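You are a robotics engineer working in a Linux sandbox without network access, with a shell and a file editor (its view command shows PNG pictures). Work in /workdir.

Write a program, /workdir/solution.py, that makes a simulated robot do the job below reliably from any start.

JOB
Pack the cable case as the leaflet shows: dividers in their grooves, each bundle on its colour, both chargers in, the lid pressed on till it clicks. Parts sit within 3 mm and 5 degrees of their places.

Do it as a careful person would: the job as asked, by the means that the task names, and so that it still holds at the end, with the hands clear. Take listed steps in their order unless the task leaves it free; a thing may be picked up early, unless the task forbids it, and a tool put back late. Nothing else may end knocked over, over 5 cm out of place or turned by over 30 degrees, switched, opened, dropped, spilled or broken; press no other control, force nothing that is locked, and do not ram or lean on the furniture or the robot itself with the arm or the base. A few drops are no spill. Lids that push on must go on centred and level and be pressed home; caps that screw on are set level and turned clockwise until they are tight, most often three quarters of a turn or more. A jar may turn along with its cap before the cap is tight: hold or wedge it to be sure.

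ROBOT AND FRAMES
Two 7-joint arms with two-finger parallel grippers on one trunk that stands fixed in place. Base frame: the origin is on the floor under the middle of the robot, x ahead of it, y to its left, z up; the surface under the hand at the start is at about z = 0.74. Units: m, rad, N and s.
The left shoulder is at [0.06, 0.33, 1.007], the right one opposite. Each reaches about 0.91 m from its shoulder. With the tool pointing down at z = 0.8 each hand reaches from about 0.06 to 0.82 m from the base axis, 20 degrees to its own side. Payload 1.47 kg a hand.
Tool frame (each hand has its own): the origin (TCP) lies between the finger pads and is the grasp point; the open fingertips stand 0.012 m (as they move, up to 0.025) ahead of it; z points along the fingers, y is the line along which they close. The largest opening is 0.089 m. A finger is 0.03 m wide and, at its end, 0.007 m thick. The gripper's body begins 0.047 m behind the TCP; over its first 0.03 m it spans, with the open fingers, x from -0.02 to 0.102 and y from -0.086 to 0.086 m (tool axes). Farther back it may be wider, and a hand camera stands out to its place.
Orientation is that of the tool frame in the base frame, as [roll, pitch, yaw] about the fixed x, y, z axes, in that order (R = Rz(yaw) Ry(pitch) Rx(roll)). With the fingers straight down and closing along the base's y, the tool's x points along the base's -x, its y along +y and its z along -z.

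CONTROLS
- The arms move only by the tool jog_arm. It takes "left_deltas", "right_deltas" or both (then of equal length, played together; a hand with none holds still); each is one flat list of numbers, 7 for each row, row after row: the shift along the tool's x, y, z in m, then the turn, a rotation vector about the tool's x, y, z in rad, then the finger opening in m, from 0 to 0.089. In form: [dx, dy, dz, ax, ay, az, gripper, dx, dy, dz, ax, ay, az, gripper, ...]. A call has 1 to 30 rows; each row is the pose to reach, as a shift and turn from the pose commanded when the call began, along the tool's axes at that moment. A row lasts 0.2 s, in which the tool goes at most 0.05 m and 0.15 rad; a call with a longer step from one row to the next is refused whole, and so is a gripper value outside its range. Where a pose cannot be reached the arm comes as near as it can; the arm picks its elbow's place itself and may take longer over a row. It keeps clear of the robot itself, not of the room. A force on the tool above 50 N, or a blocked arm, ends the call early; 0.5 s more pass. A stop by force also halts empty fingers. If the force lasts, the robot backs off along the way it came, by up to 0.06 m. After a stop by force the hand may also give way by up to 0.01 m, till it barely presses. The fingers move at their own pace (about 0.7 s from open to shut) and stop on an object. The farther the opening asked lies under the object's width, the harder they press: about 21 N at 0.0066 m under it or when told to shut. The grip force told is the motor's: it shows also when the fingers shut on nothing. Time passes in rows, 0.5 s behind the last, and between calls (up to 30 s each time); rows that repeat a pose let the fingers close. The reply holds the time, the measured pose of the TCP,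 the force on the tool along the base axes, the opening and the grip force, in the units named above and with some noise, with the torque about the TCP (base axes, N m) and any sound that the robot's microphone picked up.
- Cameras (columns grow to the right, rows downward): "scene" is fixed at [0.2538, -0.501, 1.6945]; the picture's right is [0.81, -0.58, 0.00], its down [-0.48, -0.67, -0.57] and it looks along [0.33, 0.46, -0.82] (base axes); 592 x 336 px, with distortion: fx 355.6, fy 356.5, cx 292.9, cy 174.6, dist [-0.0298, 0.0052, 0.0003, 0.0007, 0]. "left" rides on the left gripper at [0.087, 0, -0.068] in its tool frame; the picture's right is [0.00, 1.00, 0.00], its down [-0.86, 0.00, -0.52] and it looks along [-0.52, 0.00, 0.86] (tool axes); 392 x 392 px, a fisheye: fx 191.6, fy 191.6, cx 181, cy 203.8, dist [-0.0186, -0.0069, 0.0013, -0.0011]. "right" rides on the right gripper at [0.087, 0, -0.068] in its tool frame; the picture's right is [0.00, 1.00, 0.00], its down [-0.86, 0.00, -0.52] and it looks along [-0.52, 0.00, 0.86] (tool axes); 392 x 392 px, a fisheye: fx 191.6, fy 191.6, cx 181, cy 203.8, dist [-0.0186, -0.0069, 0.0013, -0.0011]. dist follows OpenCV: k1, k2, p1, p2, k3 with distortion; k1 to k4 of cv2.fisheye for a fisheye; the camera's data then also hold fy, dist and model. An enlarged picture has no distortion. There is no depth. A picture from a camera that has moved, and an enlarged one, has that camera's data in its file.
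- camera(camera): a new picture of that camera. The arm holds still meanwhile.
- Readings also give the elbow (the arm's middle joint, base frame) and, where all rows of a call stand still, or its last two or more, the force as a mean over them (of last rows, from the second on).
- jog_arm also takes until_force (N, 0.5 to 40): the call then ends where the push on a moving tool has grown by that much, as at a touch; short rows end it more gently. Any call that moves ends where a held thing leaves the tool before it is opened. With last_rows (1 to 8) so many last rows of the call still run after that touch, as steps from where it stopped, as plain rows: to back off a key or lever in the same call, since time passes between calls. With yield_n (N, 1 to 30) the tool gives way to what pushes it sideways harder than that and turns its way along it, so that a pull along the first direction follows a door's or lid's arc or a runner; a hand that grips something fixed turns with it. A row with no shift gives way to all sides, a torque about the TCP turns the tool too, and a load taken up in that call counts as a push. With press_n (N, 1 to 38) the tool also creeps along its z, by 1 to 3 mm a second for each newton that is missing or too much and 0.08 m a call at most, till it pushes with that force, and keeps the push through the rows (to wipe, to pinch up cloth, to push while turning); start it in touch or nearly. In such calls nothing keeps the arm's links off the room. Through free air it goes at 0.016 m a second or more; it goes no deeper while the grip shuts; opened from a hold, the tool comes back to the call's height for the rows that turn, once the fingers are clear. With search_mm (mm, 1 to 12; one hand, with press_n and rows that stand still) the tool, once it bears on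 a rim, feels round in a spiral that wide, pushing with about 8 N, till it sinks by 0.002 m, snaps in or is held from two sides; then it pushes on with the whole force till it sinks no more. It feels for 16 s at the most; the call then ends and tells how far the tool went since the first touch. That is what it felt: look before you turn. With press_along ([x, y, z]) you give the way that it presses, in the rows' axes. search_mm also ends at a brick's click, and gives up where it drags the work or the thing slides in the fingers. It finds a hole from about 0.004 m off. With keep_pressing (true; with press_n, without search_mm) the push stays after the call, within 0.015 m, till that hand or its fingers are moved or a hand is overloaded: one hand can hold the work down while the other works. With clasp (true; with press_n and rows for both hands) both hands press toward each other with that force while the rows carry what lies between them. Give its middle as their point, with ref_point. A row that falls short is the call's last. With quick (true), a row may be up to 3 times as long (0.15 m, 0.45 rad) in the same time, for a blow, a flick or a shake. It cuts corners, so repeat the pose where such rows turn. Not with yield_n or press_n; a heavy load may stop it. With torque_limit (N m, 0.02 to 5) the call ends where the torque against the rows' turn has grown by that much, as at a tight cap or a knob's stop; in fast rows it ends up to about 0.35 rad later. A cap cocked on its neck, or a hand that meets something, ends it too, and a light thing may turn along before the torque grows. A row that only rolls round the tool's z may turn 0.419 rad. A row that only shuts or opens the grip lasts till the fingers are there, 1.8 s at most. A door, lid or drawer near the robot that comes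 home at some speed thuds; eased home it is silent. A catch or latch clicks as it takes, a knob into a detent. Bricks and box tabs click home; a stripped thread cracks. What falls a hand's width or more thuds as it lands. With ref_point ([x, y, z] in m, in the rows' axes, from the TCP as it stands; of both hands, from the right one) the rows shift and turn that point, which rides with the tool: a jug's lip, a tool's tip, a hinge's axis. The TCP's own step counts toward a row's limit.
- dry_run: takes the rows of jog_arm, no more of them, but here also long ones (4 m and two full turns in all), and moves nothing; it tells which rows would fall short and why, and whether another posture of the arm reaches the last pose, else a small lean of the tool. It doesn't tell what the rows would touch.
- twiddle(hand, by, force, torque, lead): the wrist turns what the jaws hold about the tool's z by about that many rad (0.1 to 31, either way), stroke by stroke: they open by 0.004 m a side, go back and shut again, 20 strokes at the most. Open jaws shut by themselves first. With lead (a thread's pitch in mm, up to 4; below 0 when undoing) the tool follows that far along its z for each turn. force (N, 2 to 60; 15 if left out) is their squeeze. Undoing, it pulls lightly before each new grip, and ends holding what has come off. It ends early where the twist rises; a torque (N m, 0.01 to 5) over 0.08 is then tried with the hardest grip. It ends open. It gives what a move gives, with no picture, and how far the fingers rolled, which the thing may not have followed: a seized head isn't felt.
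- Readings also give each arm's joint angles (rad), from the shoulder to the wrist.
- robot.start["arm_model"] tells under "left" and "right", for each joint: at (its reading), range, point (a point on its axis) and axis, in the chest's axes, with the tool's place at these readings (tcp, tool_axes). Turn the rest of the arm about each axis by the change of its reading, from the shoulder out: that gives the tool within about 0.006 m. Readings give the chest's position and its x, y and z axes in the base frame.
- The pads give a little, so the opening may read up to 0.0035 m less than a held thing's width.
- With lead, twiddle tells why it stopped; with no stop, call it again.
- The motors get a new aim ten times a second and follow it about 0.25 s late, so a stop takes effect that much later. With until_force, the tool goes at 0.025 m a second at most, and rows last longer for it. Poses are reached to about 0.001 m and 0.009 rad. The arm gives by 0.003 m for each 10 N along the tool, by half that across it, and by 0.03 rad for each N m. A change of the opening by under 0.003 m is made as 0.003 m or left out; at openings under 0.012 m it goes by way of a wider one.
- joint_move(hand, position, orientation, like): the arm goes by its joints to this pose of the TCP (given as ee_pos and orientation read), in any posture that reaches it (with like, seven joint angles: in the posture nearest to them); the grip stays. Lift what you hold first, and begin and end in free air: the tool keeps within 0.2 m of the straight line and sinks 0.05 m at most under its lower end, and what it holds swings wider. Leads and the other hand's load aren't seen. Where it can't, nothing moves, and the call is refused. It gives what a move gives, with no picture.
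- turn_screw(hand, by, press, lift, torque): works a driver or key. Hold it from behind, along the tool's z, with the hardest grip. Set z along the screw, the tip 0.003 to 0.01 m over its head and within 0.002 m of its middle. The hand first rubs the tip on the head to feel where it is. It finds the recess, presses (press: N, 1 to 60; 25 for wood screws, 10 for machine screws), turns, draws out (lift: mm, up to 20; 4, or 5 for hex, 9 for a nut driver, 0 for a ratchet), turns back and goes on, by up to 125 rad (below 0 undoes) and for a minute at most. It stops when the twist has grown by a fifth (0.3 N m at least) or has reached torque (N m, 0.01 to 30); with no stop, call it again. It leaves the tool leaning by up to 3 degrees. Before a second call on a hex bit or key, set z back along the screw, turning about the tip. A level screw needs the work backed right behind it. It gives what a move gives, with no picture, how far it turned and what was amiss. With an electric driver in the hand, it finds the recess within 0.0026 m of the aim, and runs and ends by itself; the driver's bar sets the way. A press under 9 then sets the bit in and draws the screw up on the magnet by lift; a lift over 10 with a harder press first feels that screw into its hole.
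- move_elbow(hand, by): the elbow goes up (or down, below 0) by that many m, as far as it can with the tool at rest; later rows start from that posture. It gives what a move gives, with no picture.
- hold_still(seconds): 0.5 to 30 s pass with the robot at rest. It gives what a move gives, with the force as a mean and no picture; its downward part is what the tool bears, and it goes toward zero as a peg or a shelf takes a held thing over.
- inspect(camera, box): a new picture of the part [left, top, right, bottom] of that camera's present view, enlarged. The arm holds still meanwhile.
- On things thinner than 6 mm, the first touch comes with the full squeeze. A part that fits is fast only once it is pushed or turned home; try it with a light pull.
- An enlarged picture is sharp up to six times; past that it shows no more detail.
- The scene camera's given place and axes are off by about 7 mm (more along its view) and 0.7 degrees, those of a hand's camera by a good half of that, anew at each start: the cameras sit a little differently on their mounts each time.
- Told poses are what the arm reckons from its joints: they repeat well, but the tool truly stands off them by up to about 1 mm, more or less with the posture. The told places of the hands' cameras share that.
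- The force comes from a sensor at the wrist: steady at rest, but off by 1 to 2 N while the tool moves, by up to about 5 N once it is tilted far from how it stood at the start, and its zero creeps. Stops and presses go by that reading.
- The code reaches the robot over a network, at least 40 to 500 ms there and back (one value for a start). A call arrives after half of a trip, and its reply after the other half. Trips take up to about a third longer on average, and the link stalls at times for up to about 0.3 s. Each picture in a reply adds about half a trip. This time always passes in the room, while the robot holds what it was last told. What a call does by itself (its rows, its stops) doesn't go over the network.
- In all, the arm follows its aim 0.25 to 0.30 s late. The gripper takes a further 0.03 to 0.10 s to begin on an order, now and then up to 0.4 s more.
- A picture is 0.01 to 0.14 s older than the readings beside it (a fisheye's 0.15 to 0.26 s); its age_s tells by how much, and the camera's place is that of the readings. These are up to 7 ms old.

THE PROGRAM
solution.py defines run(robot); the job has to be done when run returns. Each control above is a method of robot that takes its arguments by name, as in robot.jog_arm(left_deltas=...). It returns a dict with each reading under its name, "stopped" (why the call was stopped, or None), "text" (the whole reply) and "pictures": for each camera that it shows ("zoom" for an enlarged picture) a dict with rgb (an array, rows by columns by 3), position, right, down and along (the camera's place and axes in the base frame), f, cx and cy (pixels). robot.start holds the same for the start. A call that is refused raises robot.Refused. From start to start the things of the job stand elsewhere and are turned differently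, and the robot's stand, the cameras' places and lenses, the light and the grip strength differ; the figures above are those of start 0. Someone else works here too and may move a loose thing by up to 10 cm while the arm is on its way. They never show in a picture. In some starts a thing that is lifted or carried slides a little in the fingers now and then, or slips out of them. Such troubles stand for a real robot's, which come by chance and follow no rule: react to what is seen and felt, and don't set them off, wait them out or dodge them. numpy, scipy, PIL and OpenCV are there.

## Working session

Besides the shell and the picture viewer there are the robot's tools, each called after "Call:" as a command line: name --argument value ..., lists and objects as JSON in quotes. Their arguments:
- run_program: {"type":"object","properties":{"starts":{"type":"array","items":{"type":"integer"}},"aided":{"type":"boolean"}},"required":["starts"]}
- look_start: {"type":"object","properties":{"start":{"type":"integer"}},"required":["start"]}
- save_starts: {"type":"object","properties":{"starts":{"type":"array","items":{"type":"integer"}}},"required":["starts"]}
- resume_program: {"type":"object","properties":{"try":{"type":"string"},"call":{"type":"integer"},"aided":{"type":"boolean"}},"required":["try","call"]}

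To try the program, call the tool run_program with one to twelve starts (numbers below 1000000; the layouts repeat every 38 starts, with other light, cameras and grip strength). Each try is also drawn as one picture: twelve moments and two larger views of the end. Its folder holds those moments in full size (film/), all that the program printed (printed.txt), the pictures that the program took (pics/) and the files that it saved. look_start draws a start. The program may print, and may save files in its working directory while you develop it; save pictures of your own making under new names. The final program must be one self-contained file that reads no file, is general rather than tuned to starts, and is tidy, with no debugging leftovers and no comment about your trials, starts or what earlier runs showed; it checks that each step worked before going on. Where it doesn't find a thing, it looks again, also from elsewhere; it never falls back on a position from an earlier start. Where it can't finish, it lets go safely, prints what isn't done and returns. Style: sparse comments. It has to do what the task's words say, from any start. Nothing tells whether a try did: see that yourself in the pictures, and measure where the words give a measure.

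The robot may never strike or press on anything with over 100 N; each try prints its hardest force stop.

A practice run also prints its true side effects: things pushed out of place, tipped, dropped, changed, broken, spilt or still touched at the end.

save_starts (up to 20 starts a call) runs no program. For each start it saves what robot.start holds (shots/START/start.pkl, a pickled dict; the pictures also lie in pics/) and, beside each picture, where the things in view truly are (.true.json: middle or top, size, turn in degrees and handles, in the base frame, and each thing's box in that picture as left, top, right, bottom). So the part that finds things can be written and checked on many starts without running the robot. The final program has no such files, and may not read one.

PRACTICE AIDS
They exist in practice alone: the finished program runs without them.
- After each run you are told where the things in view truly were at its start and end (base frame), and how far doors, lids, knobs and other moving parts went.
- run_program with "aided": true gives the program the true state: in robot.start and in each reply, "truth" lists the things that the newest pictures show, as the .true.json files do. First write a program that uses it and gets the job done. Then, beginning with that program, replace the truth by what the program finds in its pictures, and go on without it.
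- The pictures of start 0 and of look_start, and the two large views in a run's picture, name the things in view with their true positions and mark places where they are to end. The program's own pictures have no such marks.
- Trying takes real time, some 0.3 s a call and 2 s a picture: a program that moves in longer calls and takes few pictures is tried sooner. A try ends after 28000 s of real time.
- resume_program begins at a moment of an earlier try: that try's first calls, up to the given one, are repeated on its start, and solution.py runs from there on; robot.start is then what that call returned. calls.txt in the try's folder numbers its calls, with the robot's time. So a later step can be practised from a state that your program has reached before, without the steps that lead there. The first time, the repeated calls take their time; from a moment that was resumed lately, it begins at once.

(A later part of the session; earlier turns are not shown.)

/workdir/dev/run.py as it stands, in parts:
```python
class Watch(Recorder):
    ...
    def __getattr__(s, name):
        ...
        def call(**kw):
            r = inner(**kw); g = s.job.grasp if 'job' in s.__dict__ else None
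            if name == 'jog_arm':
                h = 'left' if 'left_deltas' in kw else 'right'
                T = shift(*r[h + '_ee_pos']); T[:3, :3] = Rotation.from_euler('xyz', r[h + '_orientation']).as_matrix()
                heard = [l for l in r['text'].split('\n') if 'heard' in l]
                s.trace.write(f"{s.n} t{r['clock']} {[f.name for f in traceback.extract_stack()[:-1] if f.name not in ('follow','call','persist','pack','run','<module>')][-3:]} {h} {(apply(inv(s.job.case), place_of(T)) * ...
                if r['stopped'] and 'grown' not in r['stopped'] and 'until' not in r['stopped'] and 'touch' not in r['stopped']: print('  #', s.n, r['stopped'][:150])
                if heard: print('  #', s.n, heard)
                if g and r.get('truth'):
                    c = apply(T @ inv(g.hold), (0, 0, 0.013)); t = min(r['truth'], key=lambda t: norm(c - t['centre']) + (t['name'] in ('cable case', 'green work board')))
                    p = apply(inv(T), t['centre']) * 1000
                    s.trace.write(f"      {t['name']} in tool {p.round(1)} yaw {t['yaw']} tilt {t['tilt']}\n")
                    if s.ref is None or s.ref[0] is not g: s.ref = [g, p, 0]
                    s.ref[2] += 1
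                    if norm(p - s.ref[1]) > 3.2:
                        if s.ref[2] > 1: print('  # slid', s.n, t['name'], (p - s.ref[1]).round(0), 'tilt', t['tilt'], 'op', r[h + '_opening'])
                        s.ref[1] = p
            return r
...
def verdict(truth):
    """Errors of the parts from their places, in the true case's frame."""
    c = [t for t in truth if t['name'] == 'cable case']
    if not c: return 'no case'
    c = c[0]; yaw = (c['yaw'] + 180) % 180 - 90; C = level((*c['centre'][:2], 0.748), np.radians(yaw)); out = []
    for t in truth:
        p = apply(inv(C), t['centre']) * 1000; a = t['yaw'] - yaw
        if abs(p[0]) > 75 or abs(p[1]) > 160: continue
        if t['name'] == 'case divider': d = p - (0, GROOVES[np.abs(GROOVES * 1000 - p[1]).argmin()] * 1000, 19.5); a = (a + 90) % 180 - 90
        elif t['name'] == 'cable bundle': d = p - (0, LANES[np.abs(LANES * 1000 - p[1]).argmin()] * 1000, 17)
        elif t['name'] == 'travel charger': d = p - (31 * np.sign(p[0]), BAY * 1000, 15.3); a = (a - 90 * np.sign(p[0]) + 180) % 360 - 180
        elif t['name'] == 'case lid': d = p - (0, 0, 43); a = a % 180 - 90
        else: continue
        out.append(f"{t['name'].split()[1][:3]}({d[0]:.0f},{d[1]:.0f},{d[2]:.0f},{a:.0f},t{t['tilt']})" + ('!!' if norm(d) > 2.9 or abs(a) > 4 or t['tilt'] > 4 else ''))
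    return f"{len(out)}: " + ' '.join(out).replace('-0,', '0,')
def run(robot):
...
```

```bash
cd /workdir && python3 - <<'E'
import re
s=open('dev/run.py').read()
s=s.replace("""if r['stopped'] and 'grown' not in r['stopped'] and 'until' not in r['stopped'] and 'touch' not in r['stopped']: print('  #', s.n, r['stopped'][:150])""","""if r['stopped'] and 'as much as was asked' not in r['stopped']: print('  #', s.n, r['stopped'][:90])""")
s=s.replace("""{r['stopped'] or ''} {heard or ''}""","""{(r['stopped'] or '').replace('the force on the tool changed by as much as was asked','TOUCH').split(';')[0]} {heard or ''}""")
s=s.replace("""    for t in truth:
        p = apply""","""    for t in truth:
        if 'yaw' not in t: continue
        p = apply""")
s=s.replace("t = min(r['truth'], key","t = min([t for t in r['truth'] if 'yaw' in t] or [dict(centre=(0,0,0),name='',yaw=0,tilt=0)], key")
open('dev/run.py','w').write(s)
E
sed -e 's/the force on the tool changed by as much as was asked.*/TOUCH/' runs/021_start0/trace.txt | sed -n '20,175p' | cut -c1-190
```

```text
30 t73.1 ['calibrate', 'travel', 'move'] right [  0.4  -0.2 150.1] F[0.0, 0.1, 0.1] op0.0 g17.2  
32 t78.4 ['calibrate', 'travel', 'move'] right [ 44.3 -67.1 150.5] F[-0.1, 0.2, -0.3] op0.0 g17.4  
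33 t79.3 ['calibrate', 'travel', 'move'] right [ 44.3 -67.1 150.4] F[0.0, 0.2, -0.2] op0.0 g16.9  
35 t82.3 ['calibrate', 'travel', 'move'] right [ -0.6 -29.9  74.1] F[0.1, 0.0, 0.0] op0.0 g17.6  
36 t84.9 ['prepare', 'calibrate', 'feel'] right [  0.1 -30.2  41.6] F[0.1, -0.1, 0.0] op0.0 g16.7  
37 t88.2 ['prepare', 'calibrate', 'feel'] right [  0.3 -30.6  28.4] F[0.2, 0.0, 0.5] op0.0 g16.9 stopped in row 13 (right hand): TOUCH
38 t90.2 ['calibrate', 'rise', 'move'] right [  0.5 -30.   78.7] F[-0.1, -0.4, 0.1] op0.0 g17.5  
39 t93.3 ['inspect', 'travel', 'move'] right [ -19.9 -277.7  186.3] F[-0.1, 0.1, 0.3] op0.0 g17.1  
41 t98.5 ['take', 'travel', 'move'] right [ -34.3 -291.4   84.5] F[0.1, -0.1, 0.3] op0.016 g0.1  
43 t100.0 ['set_divider', 'take', 'move'] right [ -33.7 -291.5   69.9] F[0.1, 0.1, 0.3] op0.016 g0.0  
44 t102.9 ['set_divider', 'take', 'feel'] right [ -33.8 -292.1   43.9] F[-0.1, -0.1, 0.0] op0.016 g0.0  
45 t104.1 ['set_divider', 'take', 'grip'] right [ -34.  -292.1   43.9] F[-0.8, -0.1, 0.0] op0.0032 g17.8  
46 t106.2 ['set_divider', 'take', 'move'] right [ -33.9 -292.3   88.9] F[0.1, 0.1, -0.3] op0.0028 g18.3  
      case divider in tool [ 4.1 -1.  26.3] yaw -90.0 tilt 0
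47 t111.0 ['hover', 'travel', 'move'] right [ -7.  103.   94.7] F[0.3, 0.0, -0.2] op0.0028 g18.2  
      case divider in tool [ 0.6 -0.6 25.7] yaw -180.0 tilt 4
50 t113.3 ['counted', 'probe', 'move'] right [ -7.6 101.2  85.6] F[0.1, 0.2, -0.3] op0.0028 g17.9  
      case divider in tool [ 1.1 -0.9 26.7] yaw -180.0 tilt 4
51 t115.6 ['counted', 'probe', 'feel'] right [ -7.8 101.2  76.9] F[0.1, 0.3, -0.1] op0.0028 g18.1  
      case divider in tool [ 1.4 -0.9 26. ] yaw -180.0 tilt 4
   probe 1
52 t116.8 ['counted', 'probe', 'move'] right [ -5.2 101.1  77.3] F[0.0, 0.1, -0.3] op0.0028 g17.9  
      case divider in tool [ 0.7 -1.  26.3] yaw -180.0 tilt 4
53 t118.7 ['counted', 'probe', 'feel'] right [ -8.8 101.4  71.5] F[0.4, -0.2, -0.1] op0.0028 g17.7  
      case divider in tool [ 1.6 -0.8 26.2] yaw 180.0 tilt 0
   probe 1
54 t121.3 ['set_divider', 'insert_divider', 'feel'] right [ -8.5 101.3  48.6] F[-0.1, -0.1, -0.1] op0.0028 g18.3  
      case divider in tool [ 1.3 -0.9 26.2] yaw 180.0 tilt 0
55 t123.2 ['set_divider', 'insert_divider', 'feel'] right [ -8.1 101.4  44.8] F[-0.1, -2.1, 4.4] op0.0028 g18.3  
      case divider in tool [ 0.8 -0.8 26.3] yaw 180.0 tilt 0
56 t124.8 ['set_divider', 'release', 'grip'] right [ -8.3 101.4  44.7] F[0.3, -0.1, 0.3] op0.014 g0.0  
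      case divider in tool [ 1.  -0.7 26.2] yaw 180.0 tilt 0
57 t126.8 ['set_divider', 'rise', 'move'] right [ -9.2 101.2  92.2] F[0.1, -0.1, -0.1] op0.014 g0.1  
59 t130.7 ['inspect', 'travel', 'move'] right [ -19.9 -278.   186.1] F[0.5, -0.1, -0.2] op0.0 g16.7  
61 t135.8 ['take', 'travel', 'move'] right [   2.  -290.3   84.2] F[-0.2, -0.2, -0.1] op0.016 g0.0  
63 t137.3 ['set_divider', 'take', 'move'] right [   2.2 -292.4   68.6] F[0.1, 0.2, 0.1] op0.016 g0.0  
64 t140.0 ['set_divider', 'take', 'feel'] right [   2.3 -291.6   43.9] F[0.5, 0.1, 0.2] op0.016 g0.0  
65 t141.2 ['set_divider', 'take', 'grip'] right [   2.4 -291.6   44. ] F[0.3, 0.1, -0.1] op0.0028 g17.8  
66 t143.4 ['set_divider', 'take', 'move'] right [   2.7 -292.3   89.9] F[-0.1, 0.2, -0.4] op0.0028 g18.1  
      case divider in tool [ 3.3 -0.3 27.1] yaw -90.0 tilt 0
67 t148.2 ['hover', 'travel', 'move'] right [-7.  56.8 94.1] F[0.4, -0.2, 0.1] op0.0028 g17.8  
      case divider in tool [ 0.9 -1.  26.1] yaw -180.0 tilt 5
70 t150.4 ['counted', 'probe', 'move'] right [-8.  56.  86.1] F[0.4, 0.2, -0.1] op0.0028 g17.6  
      case divider in tool [ 1.5 -1.1 26.2] yaw -180.0 tilt 5
71 t152.8 ['counted', 'probe', 'feel'] right [-7.9 55.6 77.1] F[-0.2, 0.2, 0.1] op0.0028 g18.2  
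      case divider in tool [ 0.4 -0.5 26. ] yaw -180.0 tilt 5
   probe 1
72 t153.9 ['counted', 'probe', 'move'] right [-5.8 55.2 77.1] F[-0.2, 0.1, 0.0] op0.0028 g18.2  
      case divider in tool [ 1.3 -0.9 26.2] yaw -180.0 tilt 5
73 t155.6 ['counted', 'probe', 'feel'] right [-7.7 55.7 75.2] F[1.2, 0.5, 0.7] op0.0028 g18.3 stopped in row 5 (right hand): TOUCH
      case divider in tool [ 1.  -0.5 26.5] yaw -180.0 tilt 2
74 t156.8 ['counted', 'probe', 'move'] right [-5.9 55.6 76.3] F[0.5, 0.1, -0.1] op0.0028 g18.4  
      case divider in tool [ 1.3 -0.5 26.4] yaw 179.0 tilt 4
75 t158.4 ['counted', 'probe', 'feel'] right [-7.5 55.5 75.1] F[0.0, 0.2, 0.8] op0.0028 g17.9 stopped in row 5 (right hand): TOUCH
      case divider in tool [ 0.8 -0.6 26.4] yaw 179.0 tilt 2
76 t159.6 ['counted', 'probe', 'move'] right [-5.7 55.1 76.4] F[0.4, 0.4, -0.2] op0.0028 g17.8  
      case divider in tool [ 1.  -1.  26.5] yaw -180.0 tilt 4
77 t161.3 ['counted', 'probe', 'feel'] right [-7.3 55.2 75.5] F[-0.3, -0.1, 0.4] op0.0028 g18.1 stopped in row 5 (right hand): TOUCH
      case divider in tool [ 1.6 -0.9 26. ] yaw -180.0 tilt 2
78 t162.5 ['counted', 'probe', 'move'] right [-5.4 54.7 76.7] F[0.1, -0.3, 0.2] op0.0028 g18.1  
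      case divider in tool [ 0.6 -0.5 26.7] yaw 180.0 tilt 4
79 t164.1 ['counted', 'probe', 'feel'] right [-7.  55.  74.5] F[0.4, 0.0, 0.3] op0.0028 g18.0 stopped in row 4 (right hand): TOUCH
      case divider in tool [ 0.6 -1.2 25.7] yaw 180.0 tilt 3
80 t165.2 ['counted', 'probe', 'move'] right [-6.2 56.1 77. ] F[0.4, 0.4, -0.2] op0.0028 g17.5  
      case divider in tool [ 0.6 -0.9 26. ] yaw 179.0 tilt 5
81 t166.9 ['counted', 'probe', 'feel'] right [-8.  56.7 75.1] F[0.8, 0.2, 0.1] op0.0028 g17.7 stopped in row 5 (right hand): TOUCH
      case divider in tool [ 1.2 -0.4 26.5] yaw 179.0 tilt 2
82 t168.0 ['counted', 'probe', 'move'] right [-6.2 54.7 77. ] F[0.6, 0.4, 0.2] op0.0028 g17.7  
      case divider in tool [ 1.5 -0.4 26.2] yaw -180.0 tilt 4
83 t169.8 ['counted', 'probe', 'feel'] right [-7.3 55.  75.3] F[0.7, 0.1, -0.2] op0.0028 g17.7 stopped in row 5 (right hand): TOUCH
      case divider in tool [ 0.4 -1.  26.5] yaw -180.0 tilt 2
84 t171.0 ['counted', 'probe', 'move'] right [-6.1 54.3 77. ] F[0.4, 0.4, -0.1] op0.0028 g18.4  
      case divider in tool [ 0.5 -0.9 26. ] yaw 180.0 tilt 5
85 t172.6 ['counted', 'probe', 'feel'] right [-7.7 54.4 74.3] F[0.2, 0.3, 0.0] op0.0028 g18.1 stopped in row 4 (right hand): TOUCH
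      case divider in tool [ 1.2 -0.9 26.6] yaw 180.0 tilt 3
86 t173.7 ['counted', 'probe', 'move'] right [-6.3 56.4 77.5] F[0.6, 0.2, 0.3] op0.0028 g18.1  
      case divider in tool [ 0.6 -0.7 26.5] yaw 179.0 tilt 5
87 t175.5 ['counted', 'probe', 'feel'] right [-7.4 57.1 75.2] F[0.1, 0.1, 0.4] op0.0028 g18.1 stopped in row 5 (right hand): TOUCH
      case divider in tool [ 0.5 -0.9 26.5] yaw 179.0 tilt 2
88 t176.7 ['counted', 'probe', 'move'] right [-5.9 53.8 76.6] F[0.7, -0.1, -0.1] op0.0028 g17.8  
      case divider in tool [ 0.3 -1.4 26.5] yaw -180.0 tilt 5
89 t178.6 ['counted', 'probe', 'feel'] right [-7.4 54.5 75.5] F[0.4, 0.0, 0.2] op0.0028 g17.8 stopped in row 6 (right hand): TOUCH
      case divider in tool [ 1.5 -0.6 26. ] yaw -179.0 tilt 2
90 t179.7 ['counted', 'probe', 'move'] right [-5.7 55.  76.2] F[0.4, 0.4, 0.2] op0.0028 g18.4  
      case divider in tool [ 0.9 -1.  26.3] yaw -179.0 tilt 4
91 t184.8 ['recover', 'travel', 'move'] right [   2.  -292.4   73.4] F[0.3, 0.1, -0.3] op0.0028 g17.9  
92 t185.8 ['recover', 'travel', 'move'] right [   1.8 -292.    73.8] F[0.5, 0.5, -0.1] op0.0028 g18.1  
93 t189.0 ['MAIN', 'recover', 'feel'] right [   2.1 -291.9   52.7] F[-0.1, 0.2, 0.0] op0.0028 g18.1 stopped in row 13 (right hand): TOUCH
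94 t190.1 ['MAIN', 'recover', 'grip'] right [   2.2 -291.8   52.7] F[0.3, 0.3, 0.0] op0.016 g0.1  
95 t191.1 ['recover', 'rise', 'move'] left [-186.4  387.9  232.1] F[0.0, 0.6, 0.5] op0.0 g16.9  
96 t193.2 ['recover', 'rise', 'move'] right [   2.  -291.9  118.4] F[0.0, 0.2, 0.0] op0.016 g0.0  
97 t197.4 ['inspect', 'travel', 'move'] right [ -19.8 -279.2  186. ] F[0.8, 0.0, -0.3] op0.0 g17.0  
99 t202.6 ['take', 'travel', 'move'] right [   2.2 -291.4   84. ] F[0.4, 0.1, -0.1] op0.016 g0.0  
101 t204.1 ['set_divider', 'take', 'move'] right [   3.7 -292.6   69.2] F[0.4, 0.1, -0.3] op0.016 g0.0  
102 t207.0 ['set_divider', 'take', 'feel'] right [   3.7 -291.9   44.1] F[0.1, -0.2, -0.1] op0.016 g0.0  
103 t208.2 ['set_divider', 'take', 'grip'] right [   3.5 -291.8   44.2] F[-0.3, -0.1, 0.3] op0.0028 g17.9  
104 t210.4 ['set_divider', 'take', 'move'] right [   3.9 -292.8   89.2] F[0.1, 0.2, -0.3] op0.0028 g18.0  
      case divider in tool [ 2.5 -0.8 27.2] yaw -90.0 tilt 0
105 t215.1 ['hover', 'travel', 'move'] right [-6.8 57.  95.6] F[0.6, 0.0, -0.1] op0.0028 g18.3  
      case divider in tool [-0.2 -0.6 26.4] yaw 179.0 tilt 4
108 t217.4 ['counted', 'probe', 'move'] right [-7.8 55.6 85.8] F[0.6, 0.0, -0.1] op0.0028 g18.7  
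      case divider in tool [-0.2 -0.8 26.6] yaw 179.0 tilt 4
109 t219.8 ['counted', 'probe', 'feel'] right [-7.3 55.5 77.3] F[0.3, -0.2, -0.1] op0.0028 g17.8  
      case divider in tool [ 0.5 -1.1 26.2] yaw 179.0 tilt 5
   probe 1
110 t220.9 ['counted', 'probe', 'move'] right [-5.2 55.4 78.6] F[-0.4, 0.3, -0.1] op0.0028 g18.0  
      case divider in tool [ 0.4 -1.3 26.5] yaw 179.0 tilt 5
111 t222.7 ['counted', 'probe', 'feel'] right [-6.7 54.8 75.5] F[0.7, -0.1, -0.4] op0.0028 g18.3 stopped in row 5 (right hand): TOUCH
      case divider in tool [ 0.6 -0.8 26.7] yaw 179.0 tilt 2
112 t223.9 ['counted', 'probe', 'move'] right [-5.2 55.2 76.2] F[0.1, -0.8, -0.1] op0.0032 g17.5  
      case divider in tool [ 0.3 -1.3 26.1] yaw 179.0 tilt 4
113 t225.7 ['counted', 'probe', 'feel'] right [-7.1 56.1 76. ] F[0.4, 0.2, 1.6] op0.0028 g18.4 stopped in row 6 (right hand): TOUCH
      case divider in tool [-0.1 -0.3 26.1] yaw 179.0 tilt 1
114 t226.9 ['counted', 'probe', 'move'] right [-5.  54.2 76. ] F[0.4, 0.2, -0.4] op0.0028 g17.6  
      case divider in tool [-0.  -0.5 25.9] yaw 179.0 tilt 4
115 t228.6 ['counted', 'probe', 'feel'] right [-5.9 54.4 75.4] F[-0.2, 0.5, 0.9] op0.0028 g18.3 stopped in row 5 (right hand): TOUCH
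      case divider in tool [-0.3 -1.2 26.5] yaw 179.0 tilt 2
116 t229.8 ['counted', 'probe', 'move'] right [-5.3 55.2 76.2] F[0.2, -0.1, -0.3] op0.0028 g18.4  
      case divider in tool [ 0.3 -0.4 26.1] yaw 179.0 tilt 4
117 t231.3 ['counted', 'probe', 'feel'] right [-6.3 54.9 74.9] F[0.1, -0.1, 0.0] op0.0028 g18.1 stopped in row 4 (right hand): TOUCH
      case divider in tool [ 0.4 -0.7 26.1] yaw 179.0 tilt 2
118 t232.5 ['counted', 'probe', 'move'] right [-5.2 56.4 76.9] F[0.7, -0.1, -0.4] op0.0028 g18.2  
      case divider in tool [ 0.3 -1.2 25.8] yaw 179.0 tilt 4
119 t234.3 ['counted', 'probe', 'feel'] right [-7.1 56.3 75.8] F[0.9, -0.1, 1.8] op0.0032 g18.1 stopped in row 6 (right hand): TOUCH
      case divider in tool [ 0.9 -0.3 26.2] yaw 179.0 tilt 2
120 t235.5 ['counted', 'probe', 'move'] right [-4.9 54.8 76.7] F[0.3, 0.0, 0.0] op0.0028 g17.7  
      case divider in tool [ 0.7 -0.8 26.7] yaw 179.0 tilt 4
121 t237.1 ['counted', 'probe', 'feel'] right [-6.3 54.9 74.9] F[0.6, 0.3, 0.0] op0.0028 g18.3 stopped in row 4 (right hand): TOUCH
      case divider in tool [ 0.5 -0.6 26.1] yaw 180.0 tilt 3
122 t238.2 ['counted', 'probe', 'move'] right [-5.6 55.  76.8] F[0.9, 0.5, -0.3] op0.0028 g18.0  
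      case divider in tool [ 0.6 -0.6 25.8] yaw 179.0 tilt 4
123 t239.9 ['counted', 'probe', 'feel'] right [-6.5 54.9 75.4] F[0.7, 0.3, 0.7] op0.0028 g18.4 stopped in row 5 (right hand): TOUCH
      case divider in tool [ 0.3 -0.8 26.6] yaw 179.0 tilt 2
124 t241.0 ['counted', 'probe', 'move'] right [-5.5 56.  77. ] F[-0.1, 0.2, -0.4] op0.0028 g18.2  
      case divider in tool [ 0.5 -0.5 26. ] yaw 179.0 tilt 4
125 t242.8 ['counted', 'probe', 'feel'] right [-6.9 56.4 75.5] F[0.8, 0.2, 0.3] op0.0028 g18.5 stopped in row 6 (right hand): TOUCH
      case divider in tool [-0.4 -1.1 26.6] yaw 179.0 tilt 2
126 t244.0 ['counted', 'probe', 'move'] right [-5.2 54.2 76.6] F[0.7, -0.1, -0.3] op0.0028 g17.6  
      case divider in tool [-0.1 -0.4 26.5] yaw 180.0 tilt 4
127 t245.6 ['counted', 'probe', 'feel'] right [-6.2 54.5 75.1] F[0.4, 0.3, 1.1] op0.0028 g17.8 stopped in row 4 (right hand): TOUCH
      case divider in tool [ 0.2 -1.  26.2] yaw 180.0 tilt 2
128 t246.8 ['counted', 'probe', 'move'] right [-5.5 54.4 76.7] F[0.3, -0.2, 0.1] op0.0028 g18.5  
      case divider in tool [ 0.7 -1.2 25.7] yaw 180.0 tilt 5
129 t251.8 ['recover', 'travel', 'move'] right [   3.1 -293.1   74.1] F[0.6, 0.2, -0.2] op0.0028 g18.2  
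130 t252.7 ['recover', 'travel', 'move'] right [   2.9 -292.8   74.3] F[0.5, 0.1, -0.2] op0.0028 g17.7  
131 t256.2 ['MAIN', 'recover', 'feel'] right [   3.  -293.2   51.8] F[0.0, -0.1, -0.6] op0.0028 g18.5 stopped in row 14 (right hand): TOUCH
132 t257.4 ['MAIN', 'recover', 'grip'] right [   3.  -293.1   51.8] F[0.0, 0.0, -0.3] op0.016 g0.0  
133 t258.3 ['recover', 'rise', 'move'] left [-194.1  384.9  232.1] F[0.1, 0.3, 0.0] op0.0 g16.7  
134 t260.5 ['recover', 'rise', 'move'] right [   2.9 -293.6  118.1] F[0.2, -0.2, -0.1] op0.016 g0.0  
135 t264.6 ['inspect', 'travel', 'move'] right [ -18.  -279.7  186.2] F[0.4, 0.3, -0.1] op0.0 g17.3  
137 t269.8 ['take', 'travel', 'move'] right [   3.8 -291.4   83.8] F[0.3, 0.0, -0.2] op0.016 g0.1  
139 t271.3 ['set_divider', 'take', 'move'] right [   4.  -292.3   69.4] F[0.0, 0.1, 0.2] op0.016 g0.0  
140 t274.2 ['set_divider', 'take', 'feel'] right [   4.6 -291.8   44.7] F[0.1, -0.2, -0.3] op0.016 g0.0  
141 t275.4 ['set_divider', 'take', 'grip'] right [   4.7 -292.2   44.8] F[0.3, -0.3, -0.1] op0.0028 g18.5  
142 t277.6 ['set_divider', 'take', 'move'] right [   4.7 -292.8   89.1] F[0.3, -0.1, -0.1] op0.0028 g18.1  
      case divider in tool [ 3.8 -0.7 27.4] yaw -90.0 tilt 0
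```

```bash
cd /workdir && ls runs; grep -l -i "quant\|grid" dev/*.py; for r in runs/00[2-9]*/printed.txt; do echo "== $r $(wc -l <$r)"; done; head -c 1500 dev/e2.py
```

```text
002_start1
004_start4
005_start4
006_start4
007_start4
008_start4
009_start4
010_start4
010_start5
011_start4
011_start5
012_start4
012_start5
013_start4
013_start5
014_start4
014_start5
015_start4
015_start5
016_start0
016_start13
016_start14
016_start22
016_start7
017_start14
017_start5
018_start28
018_start6
019_start28
019_start6
020_start12
020_start16
020_start23
020_start27
020_start29
020_start35
020_start4
020_start66
020_start70
020_start8
021_start0
021_start14
021_start5
021_start6
dev/leaf.py
dev/util.py
== runs/004_start4/printed.txt 30
== runs/005_start4/printed.txt 8
== runs/006_start4/printed.txt 37
== runs/007_start4/printed.txt 28
== runs/008_start4/printed.txt 61
== runs/009_start4/printed.txt 89
def run(robot):
    x=X(robot); c=np.array(x.T('cable case')[0]['centre']); K={h:Kin(robot.start,h) for h in('left','right')}
    def go(h,p,R):
        q,e=K[h].ik(np.array(p,float),R); q[6]=(q[6]+np.pi)%(2*np.pi)-np.pi
        t=x.last['clock']
        try:
            x.take(robot.joint_move(hand=h,position=[float(v) for v in p],orientation=[float(v) for v in Rot.from_matrix(R).as_euler('xyz')],like=[float(v) for v in q]))
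        except robot.Refused as ex: print('REFUSED',ex); return
        print('want',np.array(p),q,e); x.rep(h)
    def look(h,P,dist,R,off=(0,-0.25,1)):
        m,A=x.mount[h]; v=np.array(off,float); v=R@A@v/np.linalg.norm(v)
        go(h,np.array(P)-v*dist-R@m,R)
    go('right',[0.35,-0.42,1.0],down(0.5))
    n=np.array([0.114,0,0.272]); n/=np.linalg.norm(n); foot=np.array([c[0]+0.281,c[1]+0.03,0.74])
    L=lambda u,v: foot+[0,u,0]+n*v
    look('left',L(0.075,0.055),0.20,down(0.25,0.45),(0,0,1))
    x.shot('left','leaf')
    x.zoom('left',L(0.075,0.055),0.065,'above')
    x.zoom('left',L(0.045,0.055),0.03,'aboveR')
    x.zoom('left',L(0.075,0.055),0.03,'aboveM')
    x.zoom('left',L(0.11,0.055),0.03,'aboveL')
    x.zoom('left',L(0.21,0.065),0.07,'done')
    look('left',L(0.12,0.19),0.22,down(0.25,0.45),(0,0,1))
    x.shot('left','leaf')
    x.zoom('left',L(0.06,0.19),0.07,'s4')
    x.zoom('left',L(0.15,0.19),0.07,'s3')
    for h in ('left','right'):
        s=1 if h=='left' else -1
        for yaw,pitch,dist in [(0,0,0.3),(1.2,0,0.3),(-1.3,0,0.3),(2.8,0
```

View /workdir/runs/021_start14/film.png

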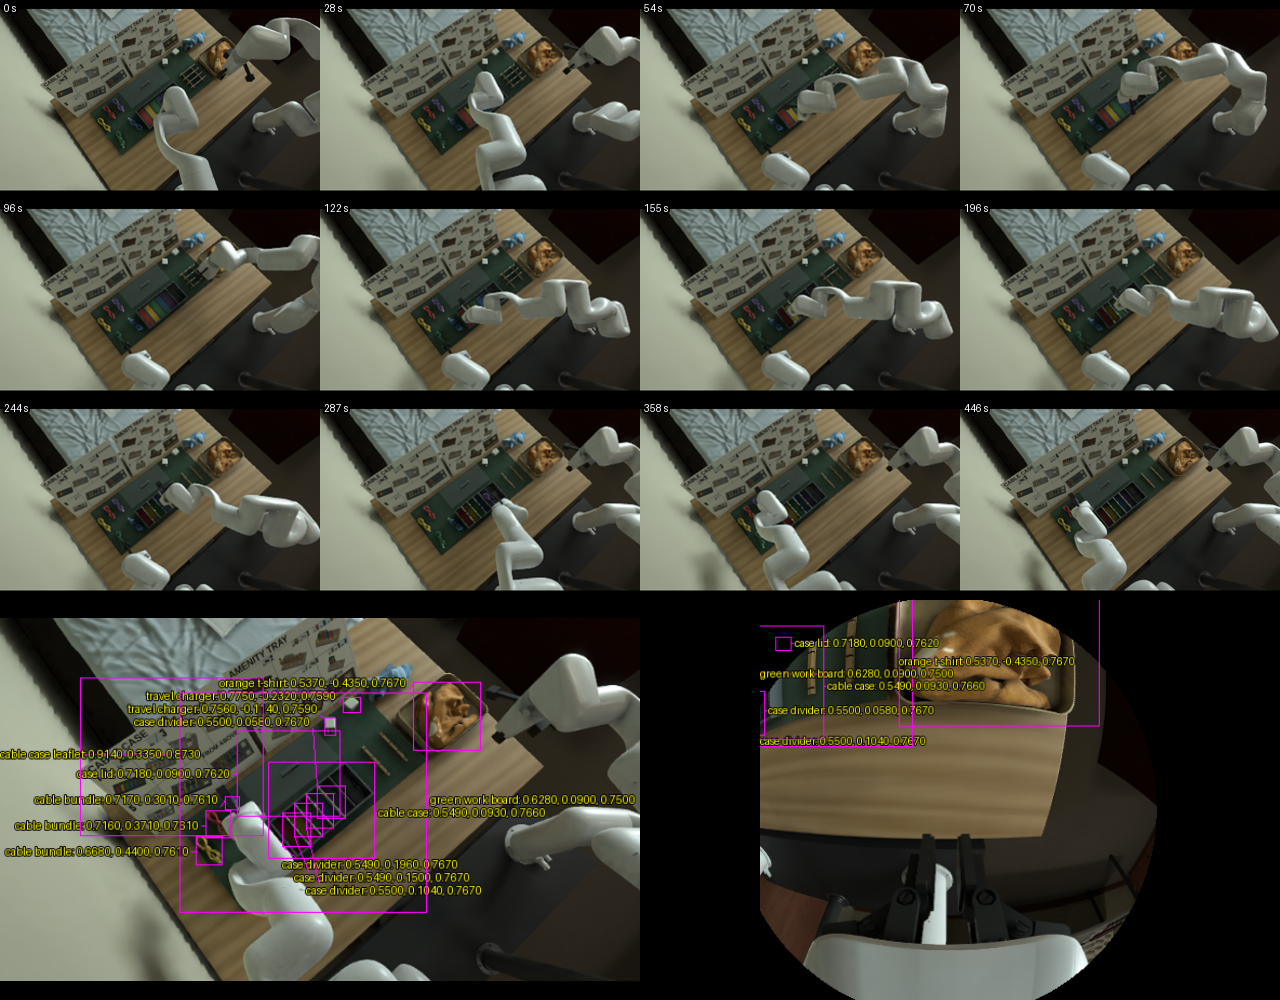

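```bash
cd /workdir && grep -n "jog\|rows" dev/e[3-9].py dev/e1[01].py | cut -c1-160 | head -30; for r in 006 007 008; do echo == $r; head -32 runs/${r}_start4/printed.txt | cut -c1-150; done
```

```text
dev/e4.py:5:        rows=[]
dev/e4.py:8:            rows+=[*(cmd[1].T@(p-cmd[0])),*Rot.from_matrix(cmd[1].T@R).as_rotvec(),0.0888]
dev/e4.py:9:        x.take(robot.jog_arm(right_deltas=[float(v) for v in rows],**kw)); cmd[:]=[p,R]
== 006
want [ 0.35 -0.42  1.  ] [-0.3009 -0.5996  0.      2.4825  0.      1.2588  2.3404] 3.015891669298003e-06
 right t 6.0 [ 0.35   -0.4202  1.0004] [-0.0004  0.      0.5006] F [-0.1, 0.4, 0.1] M [-0.07, -0.01, 0.0] op 0.0888 0.0 q [-0.321, -0.6, 0.017, 2.484,
want [0.7889 0.1303 0.8769] [ 0.3183  0.8451  0.      1.1964 -0.3525  0.7453 -2.3553] 6.815639388399972e-07
 left t 8.1 [0.7889 0.1297 0.8765] [-0.0016 -0.447   0.2496] F [1.0, 0.0, -1.3] M [0.0, 0.04, 0.03] op 0.0888 0.0 q [0.332, 0.848, -0.021, 1.192, -0.3
want [0.8253 0.1708 1.0123] [ 0.2651  1.0199  0.      0.5113 -0.2301  1.2213 -2.5898] 6.086927549715455e-06
 left t 11.1 [0.8252 0.171  1.0118] [-0.0056 -0.45    0.2496] F [0.9, 0.0, -0.9] M [0.02, 0.08, 0.02] op 0.0888 0.0 q [0.255, 0.998, 0.03, 0.553, -0.2
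want [0.5032 0.0604 0.9589] [ 0.5465  0.1686  0.      1.8578  0.0001  1.1154 -2.5947] 1.5234546193693287e-06
 left t 14.3 [0.503  0.0602 0.9587] [ 0.0004 -0.004  -0.0016] F [0.2, 0.1, 0.0] M [-0.01, 0.04, 0.0] op 0.0888 0.0 q [0.492, 0.168, 0.059, 1.861, -0.0
want [0.5294 0.0212 0.9589] [ 0.5819  0.314   0.      1.6613  0.0001  1.1665 -1.3594] 5.008656210935353e-07
 left t 16.8 [0.5299 0.0213 0.959 ] [ 0.0036 -0.003   1.1986] F [-0.1, 0.0, 0.0] M [-0.01, -0.02, -0.01] op 0.0888 0.1 q [0.597, 0.319, -0.017, 1.653,
want [0.5342 0.1004 0.9589] [0.4509 0.1955 0.     1.8227 0.0001 1.1236 2.2928] 1.7953242295175474e-06
 left t 21.9 [0.5345 0.101  0.9591] [ 0.0036 -0.004  -1.3016] F [0.0, -0.1, -0.1] M [0.01, 0.0, 0.0] op 0.0888 0.1 q [0.461, 0.192, -0.01, 1.827, 0.00
want [0.5843 0.0456 0.9589] [0.4971 0.4384 0.     1.4807 0.0001 1.2226 0.1558] 2.7758099393080353e-07
 left t 25.4 [0.5845 0.0455 0.9588] [-0.0006  0.      2.7996] F [-0.3, 0.0, 0.0] M [0.0, -0.04, -0.01] op 0.0888 0.0 q [0.485, 0.44, 0.016, 1.48, -0.0
want [0.4652 0.0524 0.8934] [ 0.6688  0.0164  0.      2.3447 -0.5423  0.5524 -1.9394] 6.900858105172094e-08
 left t 28.8 [0.4648 0.0527 0.8934] [-0.0004 -0.402   0.0976] F [0.8, 0.2, -1.1] M [-0.02, 0.04, -0.01] op 0.0888 0.0 q [0.572, 0.014, 0.096, 2.347, -
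want [0.5874 0.0647 0.9092] [ 0.3868  0.8256  0.      0.9792  0.1848  1.6924 -2.665 ] 7.1719999023218395e-06
 left t 31.4 [0.5877 0.0648 0.9093] [-0.0036  0.398   0.0996] F [-1.2, 0.2, 1.2] M [-0.02, -0.23, 0.01] op 0.0888 0.1 q [0.363, 0.82, 0.044, 0.988, 0.
want [0.5685 0.0605 0.8661] [ 0.4539  0.5935  0.      1.4842  0.0922  1.2456 -2.7248] 2.053042825663086e-06
 left t 33.0 [0.5687 0.0606 0.866 ] [-0.0006  0.202  -0.0016] F [-0.7, 0.2, 0.8] M [-0.03, -0.12, 0.01] op 0.0888 0.1 q [0.424, 0.595, 0.038, 1.482, 0
want [0.35 0.42 1.  ] [-0.301  -0.6008  0.      2.4834  0.0001  1.2591  2.341 ] 3.1100145571700724e-06
 left t 39.5 [0.3494 0.4203 1.0001] [-0.0016  0.     -0.4996] F [0.3, 0.0, -0.4] M [0.0, 0.04, 0.0] op 0.0888 0.0 q [-0.323, -0.6, 0.017, 2.484, 0.012
want [0.5011 0.0605 0.9593] [ 0.7247  0.4112  0.      1.5199  0.0001  1.2105 -2.4172] 2.610031242948653e-07
 right t 45.6 [0.5008 0.0605 0.9591] [-0.0016  0.002   0.0016] F [-0.1, -0.1, -0.4] M [0.01, -0.03, 0.0] op 0.0888 0.2 q [0.661, 0.414, 0.08, 1.518, -
want [0.5295 0.1011 0.9593] [ 0.7429  0.6074  0.      1.2181  0.      1.3161 -1.199 ] 3.0016460811710523e-06
 right t 48.0 [0.5292 0.1011 0.9589] [-0.0016 -0.002  -1.2006] F [-0.3, -0.1, -0.4] M [0.01, -0.06, 0.0] op 0.0888 0.0 q [0.749, 0.609, -0.007, 1.215,
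want [0.5328 0.0178 0.9593] [0.6344 0.4036 0.     1.5311 0.0001 1.2069 2.4757] 2.615513415884305e-07
 right t 53.2 [0.5326 0.0173 0.9595] [-0.0006 -0.      1.3016] F [-0.1, 0.0, -0.3] M [-0.01, -0.03, 0.0] op 0.0888 0.0 q [0.651, 0.401, -0.021, 1.534,
want [0.5865 0.0743 0.9593] [0.6551 0.7444 0.     0.9937 0.     1.4036 0.3132] 1.0216608283222915e-06
 right t 56.7 [0.5866 0.0745 0.9592] [ 0.0036  0.     -2.8036] F [-0.3, -0.2, -0.3] M [0.02, -0.05, 0.0] op 0.0888 0.1 q [0.642, 0.749, 0.024, 0.988, 
want [0.4632 0.0687 0.893 ] [ 0.869   0.2692  0.      2.0027 -0.5191  0.7034 -1.8009] 8.492364301609216e-07
 right t 60.1 [0.4627 0.0687 0.8929] [ 0.0006 -0.398  -0.0996] F [0.4, 0.8, -0.1] M [-0.12, 0.04, -0.04] op 0.0888 0.0 q [0.827, 0.271, 0.045, 2.002, 
== 007
 left t 10.6 [0.4502 0.0462 0.9531] [ 0.0016 -1.002  -1.5766] F [-1.6, 0.7, -0.7] M [-0.15, -0.13, 0.2] op 0.0888 0.0 q [0.445, -0.04, -0.152, 2.372, 
 right t 12.1 [ 0.4504 -0.0996  0.9   ] [ 0.0016 -0.002   1.5726] F [-0.1, -0.1, 0.1] M [0.01, -0.02, 0.0] op 0.0888 0.1 q [0.726, 0.028, -0.195, 2.21
 right t 14.2 [ 0.4504 -0.0996  0.9   ] [ 0.0016 -0.002   1.5726] F [-0.2, -0.1, -0.1] M [0.01, -0.04, 0.0] op 0.04 0.1 q [0.726, 0.028, -0.195, 2.211
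 right t 16.0 [ 0.4504 -0.0996  0.9   ] [ 0.0016 -0.002   1.5726] F [-0.2, -0.2, 0.1] M [0.02, -0.04, 0.0] op 0.0252 0.1 q [0.726, 0.028, -0.195, 2.21
 right t 17.9 [ 0.4504 -0.0996  0.9   ] [ 0.0016 -0.002   1.5726] F [-0.3, -0.4, -0.1] M [0.06, -0.05, 0.01] op 0.0024 0.0 q [0.726, 0.028, -0.195, 2.
 right t 37.0 [ 0.5462 -0.2397  0.8401] [ 0.0016 -0.002   1.5706] F [-0.2, 0.2, -0.2] M [-0.04, -0.03, 0.0] op 0.0164 0.1 q [0.208, 0.253, -0.026, 2.1
[0.0002, 0, 0] right t 37.8 [ 0.5462 -0.2397  0.8401] [ 0.0016 -0.002   1.5706] F [-0.1, 0.2, 0.1] M [-0.04, -0.02, 0.0] op 0.0164 0.1 q [0.208, 0.253
[0.0002, 0, 0] right t 38.7 [ 0.5462 -0.2397  0.8402] [ 0.0016 -0.002   1.5706] F [-0.2, -0.1, -0.2] M [0.02, -0.03, -0.01] op 0.0164 0.0 q [0.208, 0.
[0.0002, 0, 0] right t 39.5 [ 0.5462 -0.2397  0.8402] [ 0.0016 -0.002   1.5706] F [-0.2, 0.2, 0.0] M [-0.04, -0.04, -0.01] op 0.0164 0.0 q [0.208, 0.2
[-0.0002, 0, 0] right t 40.3 [ 0.5462 -0.2396  0.8402] [ 0.0016 -0.002   1.5706] F [-0.2, 0.0, -0.2] M [-0.02, -0.03, 0.0] op 0.0164 0.1 q [0.208, 0.2
[-0.0002, 0, 0] right t 41.2 [ 0.5462 -0.2397  0.8402] [ 0.0016 -0.002   1.5706] F [-0.2, 0.0, -0.1] M [0.0, -0.04, 0.0] op 0.0164 0.1 q [0.208, 0.253
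[0, 0.0005, 0] right t 42.0 [ 0.5462 -0.2397  0.8401] [ 0.0016 -0.002   1.5706] F [-0.1, 0.0, 0.0] M [-0.01, -0.03, -0.01] op 0.0164 0.1 q [0.208, 0.2
[0, 0.0005, 0] right t 42.8 [ 0.5462 -0.2386  0.8405] [ 0.0016 -0.002   1.5706] F [-0.2, 0.0, -0.2] M [0.0, -0.04, 0.0] op 0.0164 0.1 q [0.209, 0.253,
[0, -0.0005, 0] right t 43.7 [ 0.5461 -0.2398  0.8402] [ 0.0016 -0.002   1.5706] F [-0.2, 0.1, 0.0] M [-0.02, -0.03, 0.01] op 0.0164 0.1 q [0.208, 0.2
[0, 0, 0] right t 44.5 [ 0.5462 -0.2396  0.8403] [ 0.0016 -0.002   1.5706] F [-0.1, 0.0, -0.3] M [-0.01, -0.04, 0.0] op 0.0164 0.1 q [0.208, 0.253, -0
[0, 0, 0] right t 45.4 [ 0.5462 -0.2396  0.8403] [ 0.0016 -0.002   1.5706] F [-0.1, -0.2, -0.2] M [0.02, -0.02, 0.0] op 0.0164 0.0 q [0.208, 0.253, -0
conv right t 46.2 [ 0.5455 -0.2405  0.8297] [ 0.0016 -0.002   1.5706] F [0.1, -0.2, -0.1] M [0.03, 0.0, 0.01] op 0.0164 0.0 q [0.208, 0.271, -0.026, 2
conv right t 47.0 [ 0.5471 -0.24    0.8297] [-0.0016  0.003   1.5706] F [-0.1, -0.1, -0.5] M [0.01, -0.02, 0.0] op 0.0164 0.1 q [0.211, 0.272, -0.03, 
conv right t 47.9 [ 0.5458 -0.2395  0.8304] [-0.0016  0.003   1.5706] F [0.0, -0.1, -0.4] M [0.01, 0.0, 0.0] op 0.0164 0.1 q [0.213, 0.267, -0.028, 2.
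down right t 50.3 [ 0.5456 -0.2395  0.7895] [-0.0016  0.003   1.5706] F [0.0, -0.2, -0.4] M [0.03, 0.0, 0.0] op 0.0164 0.1 q [0.213, 0.353, -0.028, 2.
grip right t 52.0 [ 0.546  -0.2397  0.7896] [-0.0036 -0.005   1.5686] F [0.7, -0.4, -0.3] M [0.03, -0.07, -0.04] op 0.0028 24.5 q [0.208, 0.351, -0.02
up right t 53.4 [ 0.5458 -0.2396  0.8601] [0.0016 0.     1.5726] F [-0.3, -0.1, -0.3] M [0.03, -0.06, 0.0] op 0.0028 24.8 q [0.215, 0.215, -0.031, 2.1
over right t 59.4 [0.5441 0.0511 0.8579] [0.0016 0.002  0.0036] F [0.2, -0.4, -0.4] M [0.05, 0.02, 0.0] op 0.0028 24.9 q [0.668, 0.597, -0.003, 1.529,
conv right t 61.0 [0.5454 0.0517 0.8294] [-0.0006 -0.002  -0.0036] F [0.1, -0.1, -0.4] M [0.01, 0.01, 0.01] op 0.0028 24.7 q [0.667, 0.639, 0.0, 1.548
conv right t 62.0 [0.5442 0.0505 0.8273] [-0.0006 -0.002  -0.0036] F [0.0, -0.1, -0.1] M [0.01, 0.01, -0.01] op 0.0028 24.7 q [0.667, 0.637, 0.0, 1.55
conv right t 63.6 [0.5443 0.0505 0.8272] [-0.0006 -0.002   0.0056] F [-0.1, 0.0, -0.2] M [0.0, -0.02, 0.01] op 0.0028 25.0 q [0.665, 0.637, 0.002, 1.5
ins right t 65.8 [0.5443 0.0505 0.8221] [-0.0016 -0.002   0.0056] F [0.0, -0.1, -0.1] M [0.02, 0.0, 0.01] op 0.0028 24.7 q [0.663, 0.646, 0.005, 1.56,
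[{'name': 'case divider', 'centre': [0.51, -0.24, 0.766], 'size': [0.133, 0.003, 0.031], 'yaw': -90.0, 'tilt': 0, 'foot_top_z': [0.751, 0.782]}, {'nam
== 008
still (0, 0, 0, 0) err [-0.4  0.   0.4] [-1.6 -4.  -0.4] abs [-0.4  0.   0.4] [0.684, 0.606, -0.021, 1.539, 0.01, 0.995, -2.482]
still (0, 0, 0, 0) err [-0.4  0.   0.4] [-1.6 -4.  -0.4] abs [-0.4  0.   0.4] [0.684, 0.606, -0.021, 1.539, 0.01, 0.995, -2.482]
y (0, 0.2, 0, 0) err [-0.4 -0.2  0.3] [-1.6 -4.  -0.4] abs [-0.4  0.   0.3] [0.684, 0.606, -0.021, 1.539, 0.01, 0.995, -2.482]
y (0, 0.4, 0, 0) err [-0.4 -0.4  0.3] [-1.6 -4.  -0.4] abs [-0.4  0.   0.3] [0.684, 0.606, -0.021, 1.539, 0.01, 0.995, -2.482]
y (0, 0.6000000000000001, 0, 0) err [-0.4  0.5  0.3] [-1.6 -4.  -0.4] abs [-0.4  1.1  0.3] [0.686, 0.609, -0.021, 1.536, 0.01, 0.997, -2.48]
y (0, 0.8, 0, 0) err [-0.3  0.3  0.3] [-1.6 -4.  -0.4] abs [-0.3  1.1  0.3] [0.686, 0.609, -0.021, 1.536, 0.01, 0.997, -2.48]
y (0, 1.0, 0, 0) err [-0.3  0.1  0.4] [-1.6 -4.  -0.4] abs [-0.3  1.1  0.4] [0.686, 0.609, -0.021, 1.536, 0.01, 0.997, -2.48]
y (0, 1.2000000000000002, 0, 0) err [-0.3 -0.1  0.4] [-1.6 -4.  -0.4] abs [-0.3  1.1  0.4] [0.686, 0.609, -0.021, 1.536, 0.01, 0.997, -2.48]
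y (0, 1.4000000000000001, 0, 0) err [-0.3 -0.3  0.4] [-1.6 -4.  -0.4] abs [-0.3  1.1  0.4] [0.686, 0.609, -0.021, 1.536, 0.01, 0.997, -2.48]
y (0, 1.6, 0, 0) err [-0.3 -0.5  0.4] [-1.6 -4.  -0.4] abs [-0.3  1.1  0.4] [0.686, 0.609, -0.021, 1.536, 0.01, 0.997, -2.48]
y (0, 1.8, 0, 0) err [-0.2  0.5  0.4] [-1.6 -4.  -0.4] abs [-0.2  2.3  0.4] [0.686, 0.611, -0.021, 1.531, 0.01, 0.998, -2.478]
y (0, 2.0, 0, 0) err [-0.1  0.2  0.5] [-1.6 -4.  -0.4] abs [-0.1  2.2  0.5] [0.686, 0.611, -0.021, 1.531, 0.01, 0.998, -2.478]
y (0, 1.8, 0, 0) err [-0.1  0.4  0.5] [-1.6 -4.  -0.4] abs [-0.1  2.2  0.5] [0.686, 0.611, -0.021, 1.531, 0.01, 0.998, -2.478]
y (0, 1.6, 0, 0) err [-0.1  0.6  0.4] [-1.6 -4.  -0.4] abs [-0.1  2.2  0.4] [0.686, 0.611, -0.021, 1.531, 0.01, 0.998, -2.478]
y (0, 1.4000000000000001, 0, 0) err [-0.1  0.8  0.5] [-1.6 -4.  -0.4] abs [-0.1  2.2  0.5] [0.686, 0.611, -0.021, 1.531, 0.01, 0.998, -2.478]
y (0, 1.2000000000000002, 0, 0) err [-0.1 -0.4  0.5] [-1.6 -4.  -0.4] abs [-0.1  0.8  0.5] [0.684, 0.607, -0.021, 1.536, 0.01, 0.997, -2.48]
y (0, 1.0, 0, 0) err [-0.2 -0.1  0.5] [-1.6 -4.  -0.4] abs [-0.2  0.9  0.5] [0.686, 0.609, -0.021, 1.536, 0.01, 0.997, -2.48]
y (0, 0.8, 0, 0) err [-0.2  0.1  0.5] [-1.6 -4.  -0.4] abs [-0.2  0.9  0.5] [0.686, 0.609, -0.021, 1.536, 0.01, 0.997, -2.48]
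y (0, 0.6000000000000001, 0, 0) err [-0.2  0.3  0.5] [-1.6 -4.  -0.4] abs [-0.2  0.9  0.5] [0.686, 0.609, -0.021, 1.536, 0.01, 0.997, -2.48]
y (0, 0.4, 0, 0) err [-0.2  0.5  0.5] [-1.6 -4.  -0.4] abs [-0.2  0.9  0.5] [0.686, 0.609, -0.021, 1.536, 0.01, 0.997, -2.48]
y (0, 0.2, 0, 0) err [-0.1 -0.4  0.4] [-1.6 -4.  -0.4] abs [-0.1 -0.2  0.4] [0.684, 0.606, -0.021, 1.539, 0.01, 0.995, -2.482]
y (0, 0.0, 0, 0) err [-0.2 -0.1  0.4] [-1.6 -4.  -0.4] abs [-0.2 -0.1  0.4] [0.684, 0.606, -0.021, 1.539, 0.01, 0.995, -2.482]
yaw (0, 0, 0, 2) err [-0.2 -0.1  0.4] [-1.6 -4.  -2.4] abs [-0.2 -0.1  0.4] [0.684, 0.606, -0.021, 1.539, 0.01, 0.995, -2.482]
yaw (0, 0, 0, 4) err [-0.2 -0.1  0.4] [-1.6 -4.  -4.4] abs [-0.2 -0.1  0.4] [0.684, 0.606, -0.021, 1.539, 0.01, 0.995, -2.482]
yaw (0, 0, 0, 6) err [-0.2 -0.1  0.4] [-1.6 -4.  -6.4] abs [-0.2 -0.1  0.4] [0.684, 0.606, -0.021, 1.539, 0.01, 0.995, -2.482]
yaw (0, 0, 0, 8) err [-0.1 -0.1  0.4] [-1.6 -3.   2.6] abs [-0.1 -0.1  0.4] [0.682, 0.606, -0.019, 1.539, 0.009, 0.995, -2.489]
yaw (0, 0, 0, 10) err [-0.2 -0.1  0.4] [-1.6 -3.  -1.4] abs [-0.2 -0.1  0.4] [0.682, 0.606, -0.019, 1.539, 0.009, 0.995, -2.489]
yaw (0, 0, 0, 12) err [-0.2 -0.1  0.4] [-1.6 -3.  -3.4] abs [-0.2 -0.1  0.4] [0.682, 0.606, -0.019, 1.539, 0.009, 0.995, -2.489]
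yaw (0, 0, 0, 14) err [-0.1 -0.1  0.4] [-1.6 -3.  -5.4] abs [-0.1 -0.1  0.4] [0.682, 0.606, -0.019, 1.539, 0.009, 0.995, -2.489]
yaw (0, 0, 0, 16) err [-0.2 -0.1  0.4] [-1.5 -3.   1.6] abs [-0.2 -0.1  0.4] [0.681, 0.606, -0.017, 1.539, 0.007, 0.995, -2.498]
yaw (0, 0, 0, 14) err [-0.1 -0.1  0.4] [-1.5 -3.   3.6] abs [-0.1 -0.1  0.4] [0.681, 0.606, -0.017, 1.539, 0.009, 0.995, -2.498]
yaw (0, 0, 0, 12) err [-0.1 -0.1  0.4] [-1.6 -4.  -3.4] abs [-0.1 -0.1  0.4] [0.682, 0.606, -0.019, 1.539, 0.009, 0.995, -2.489]
```

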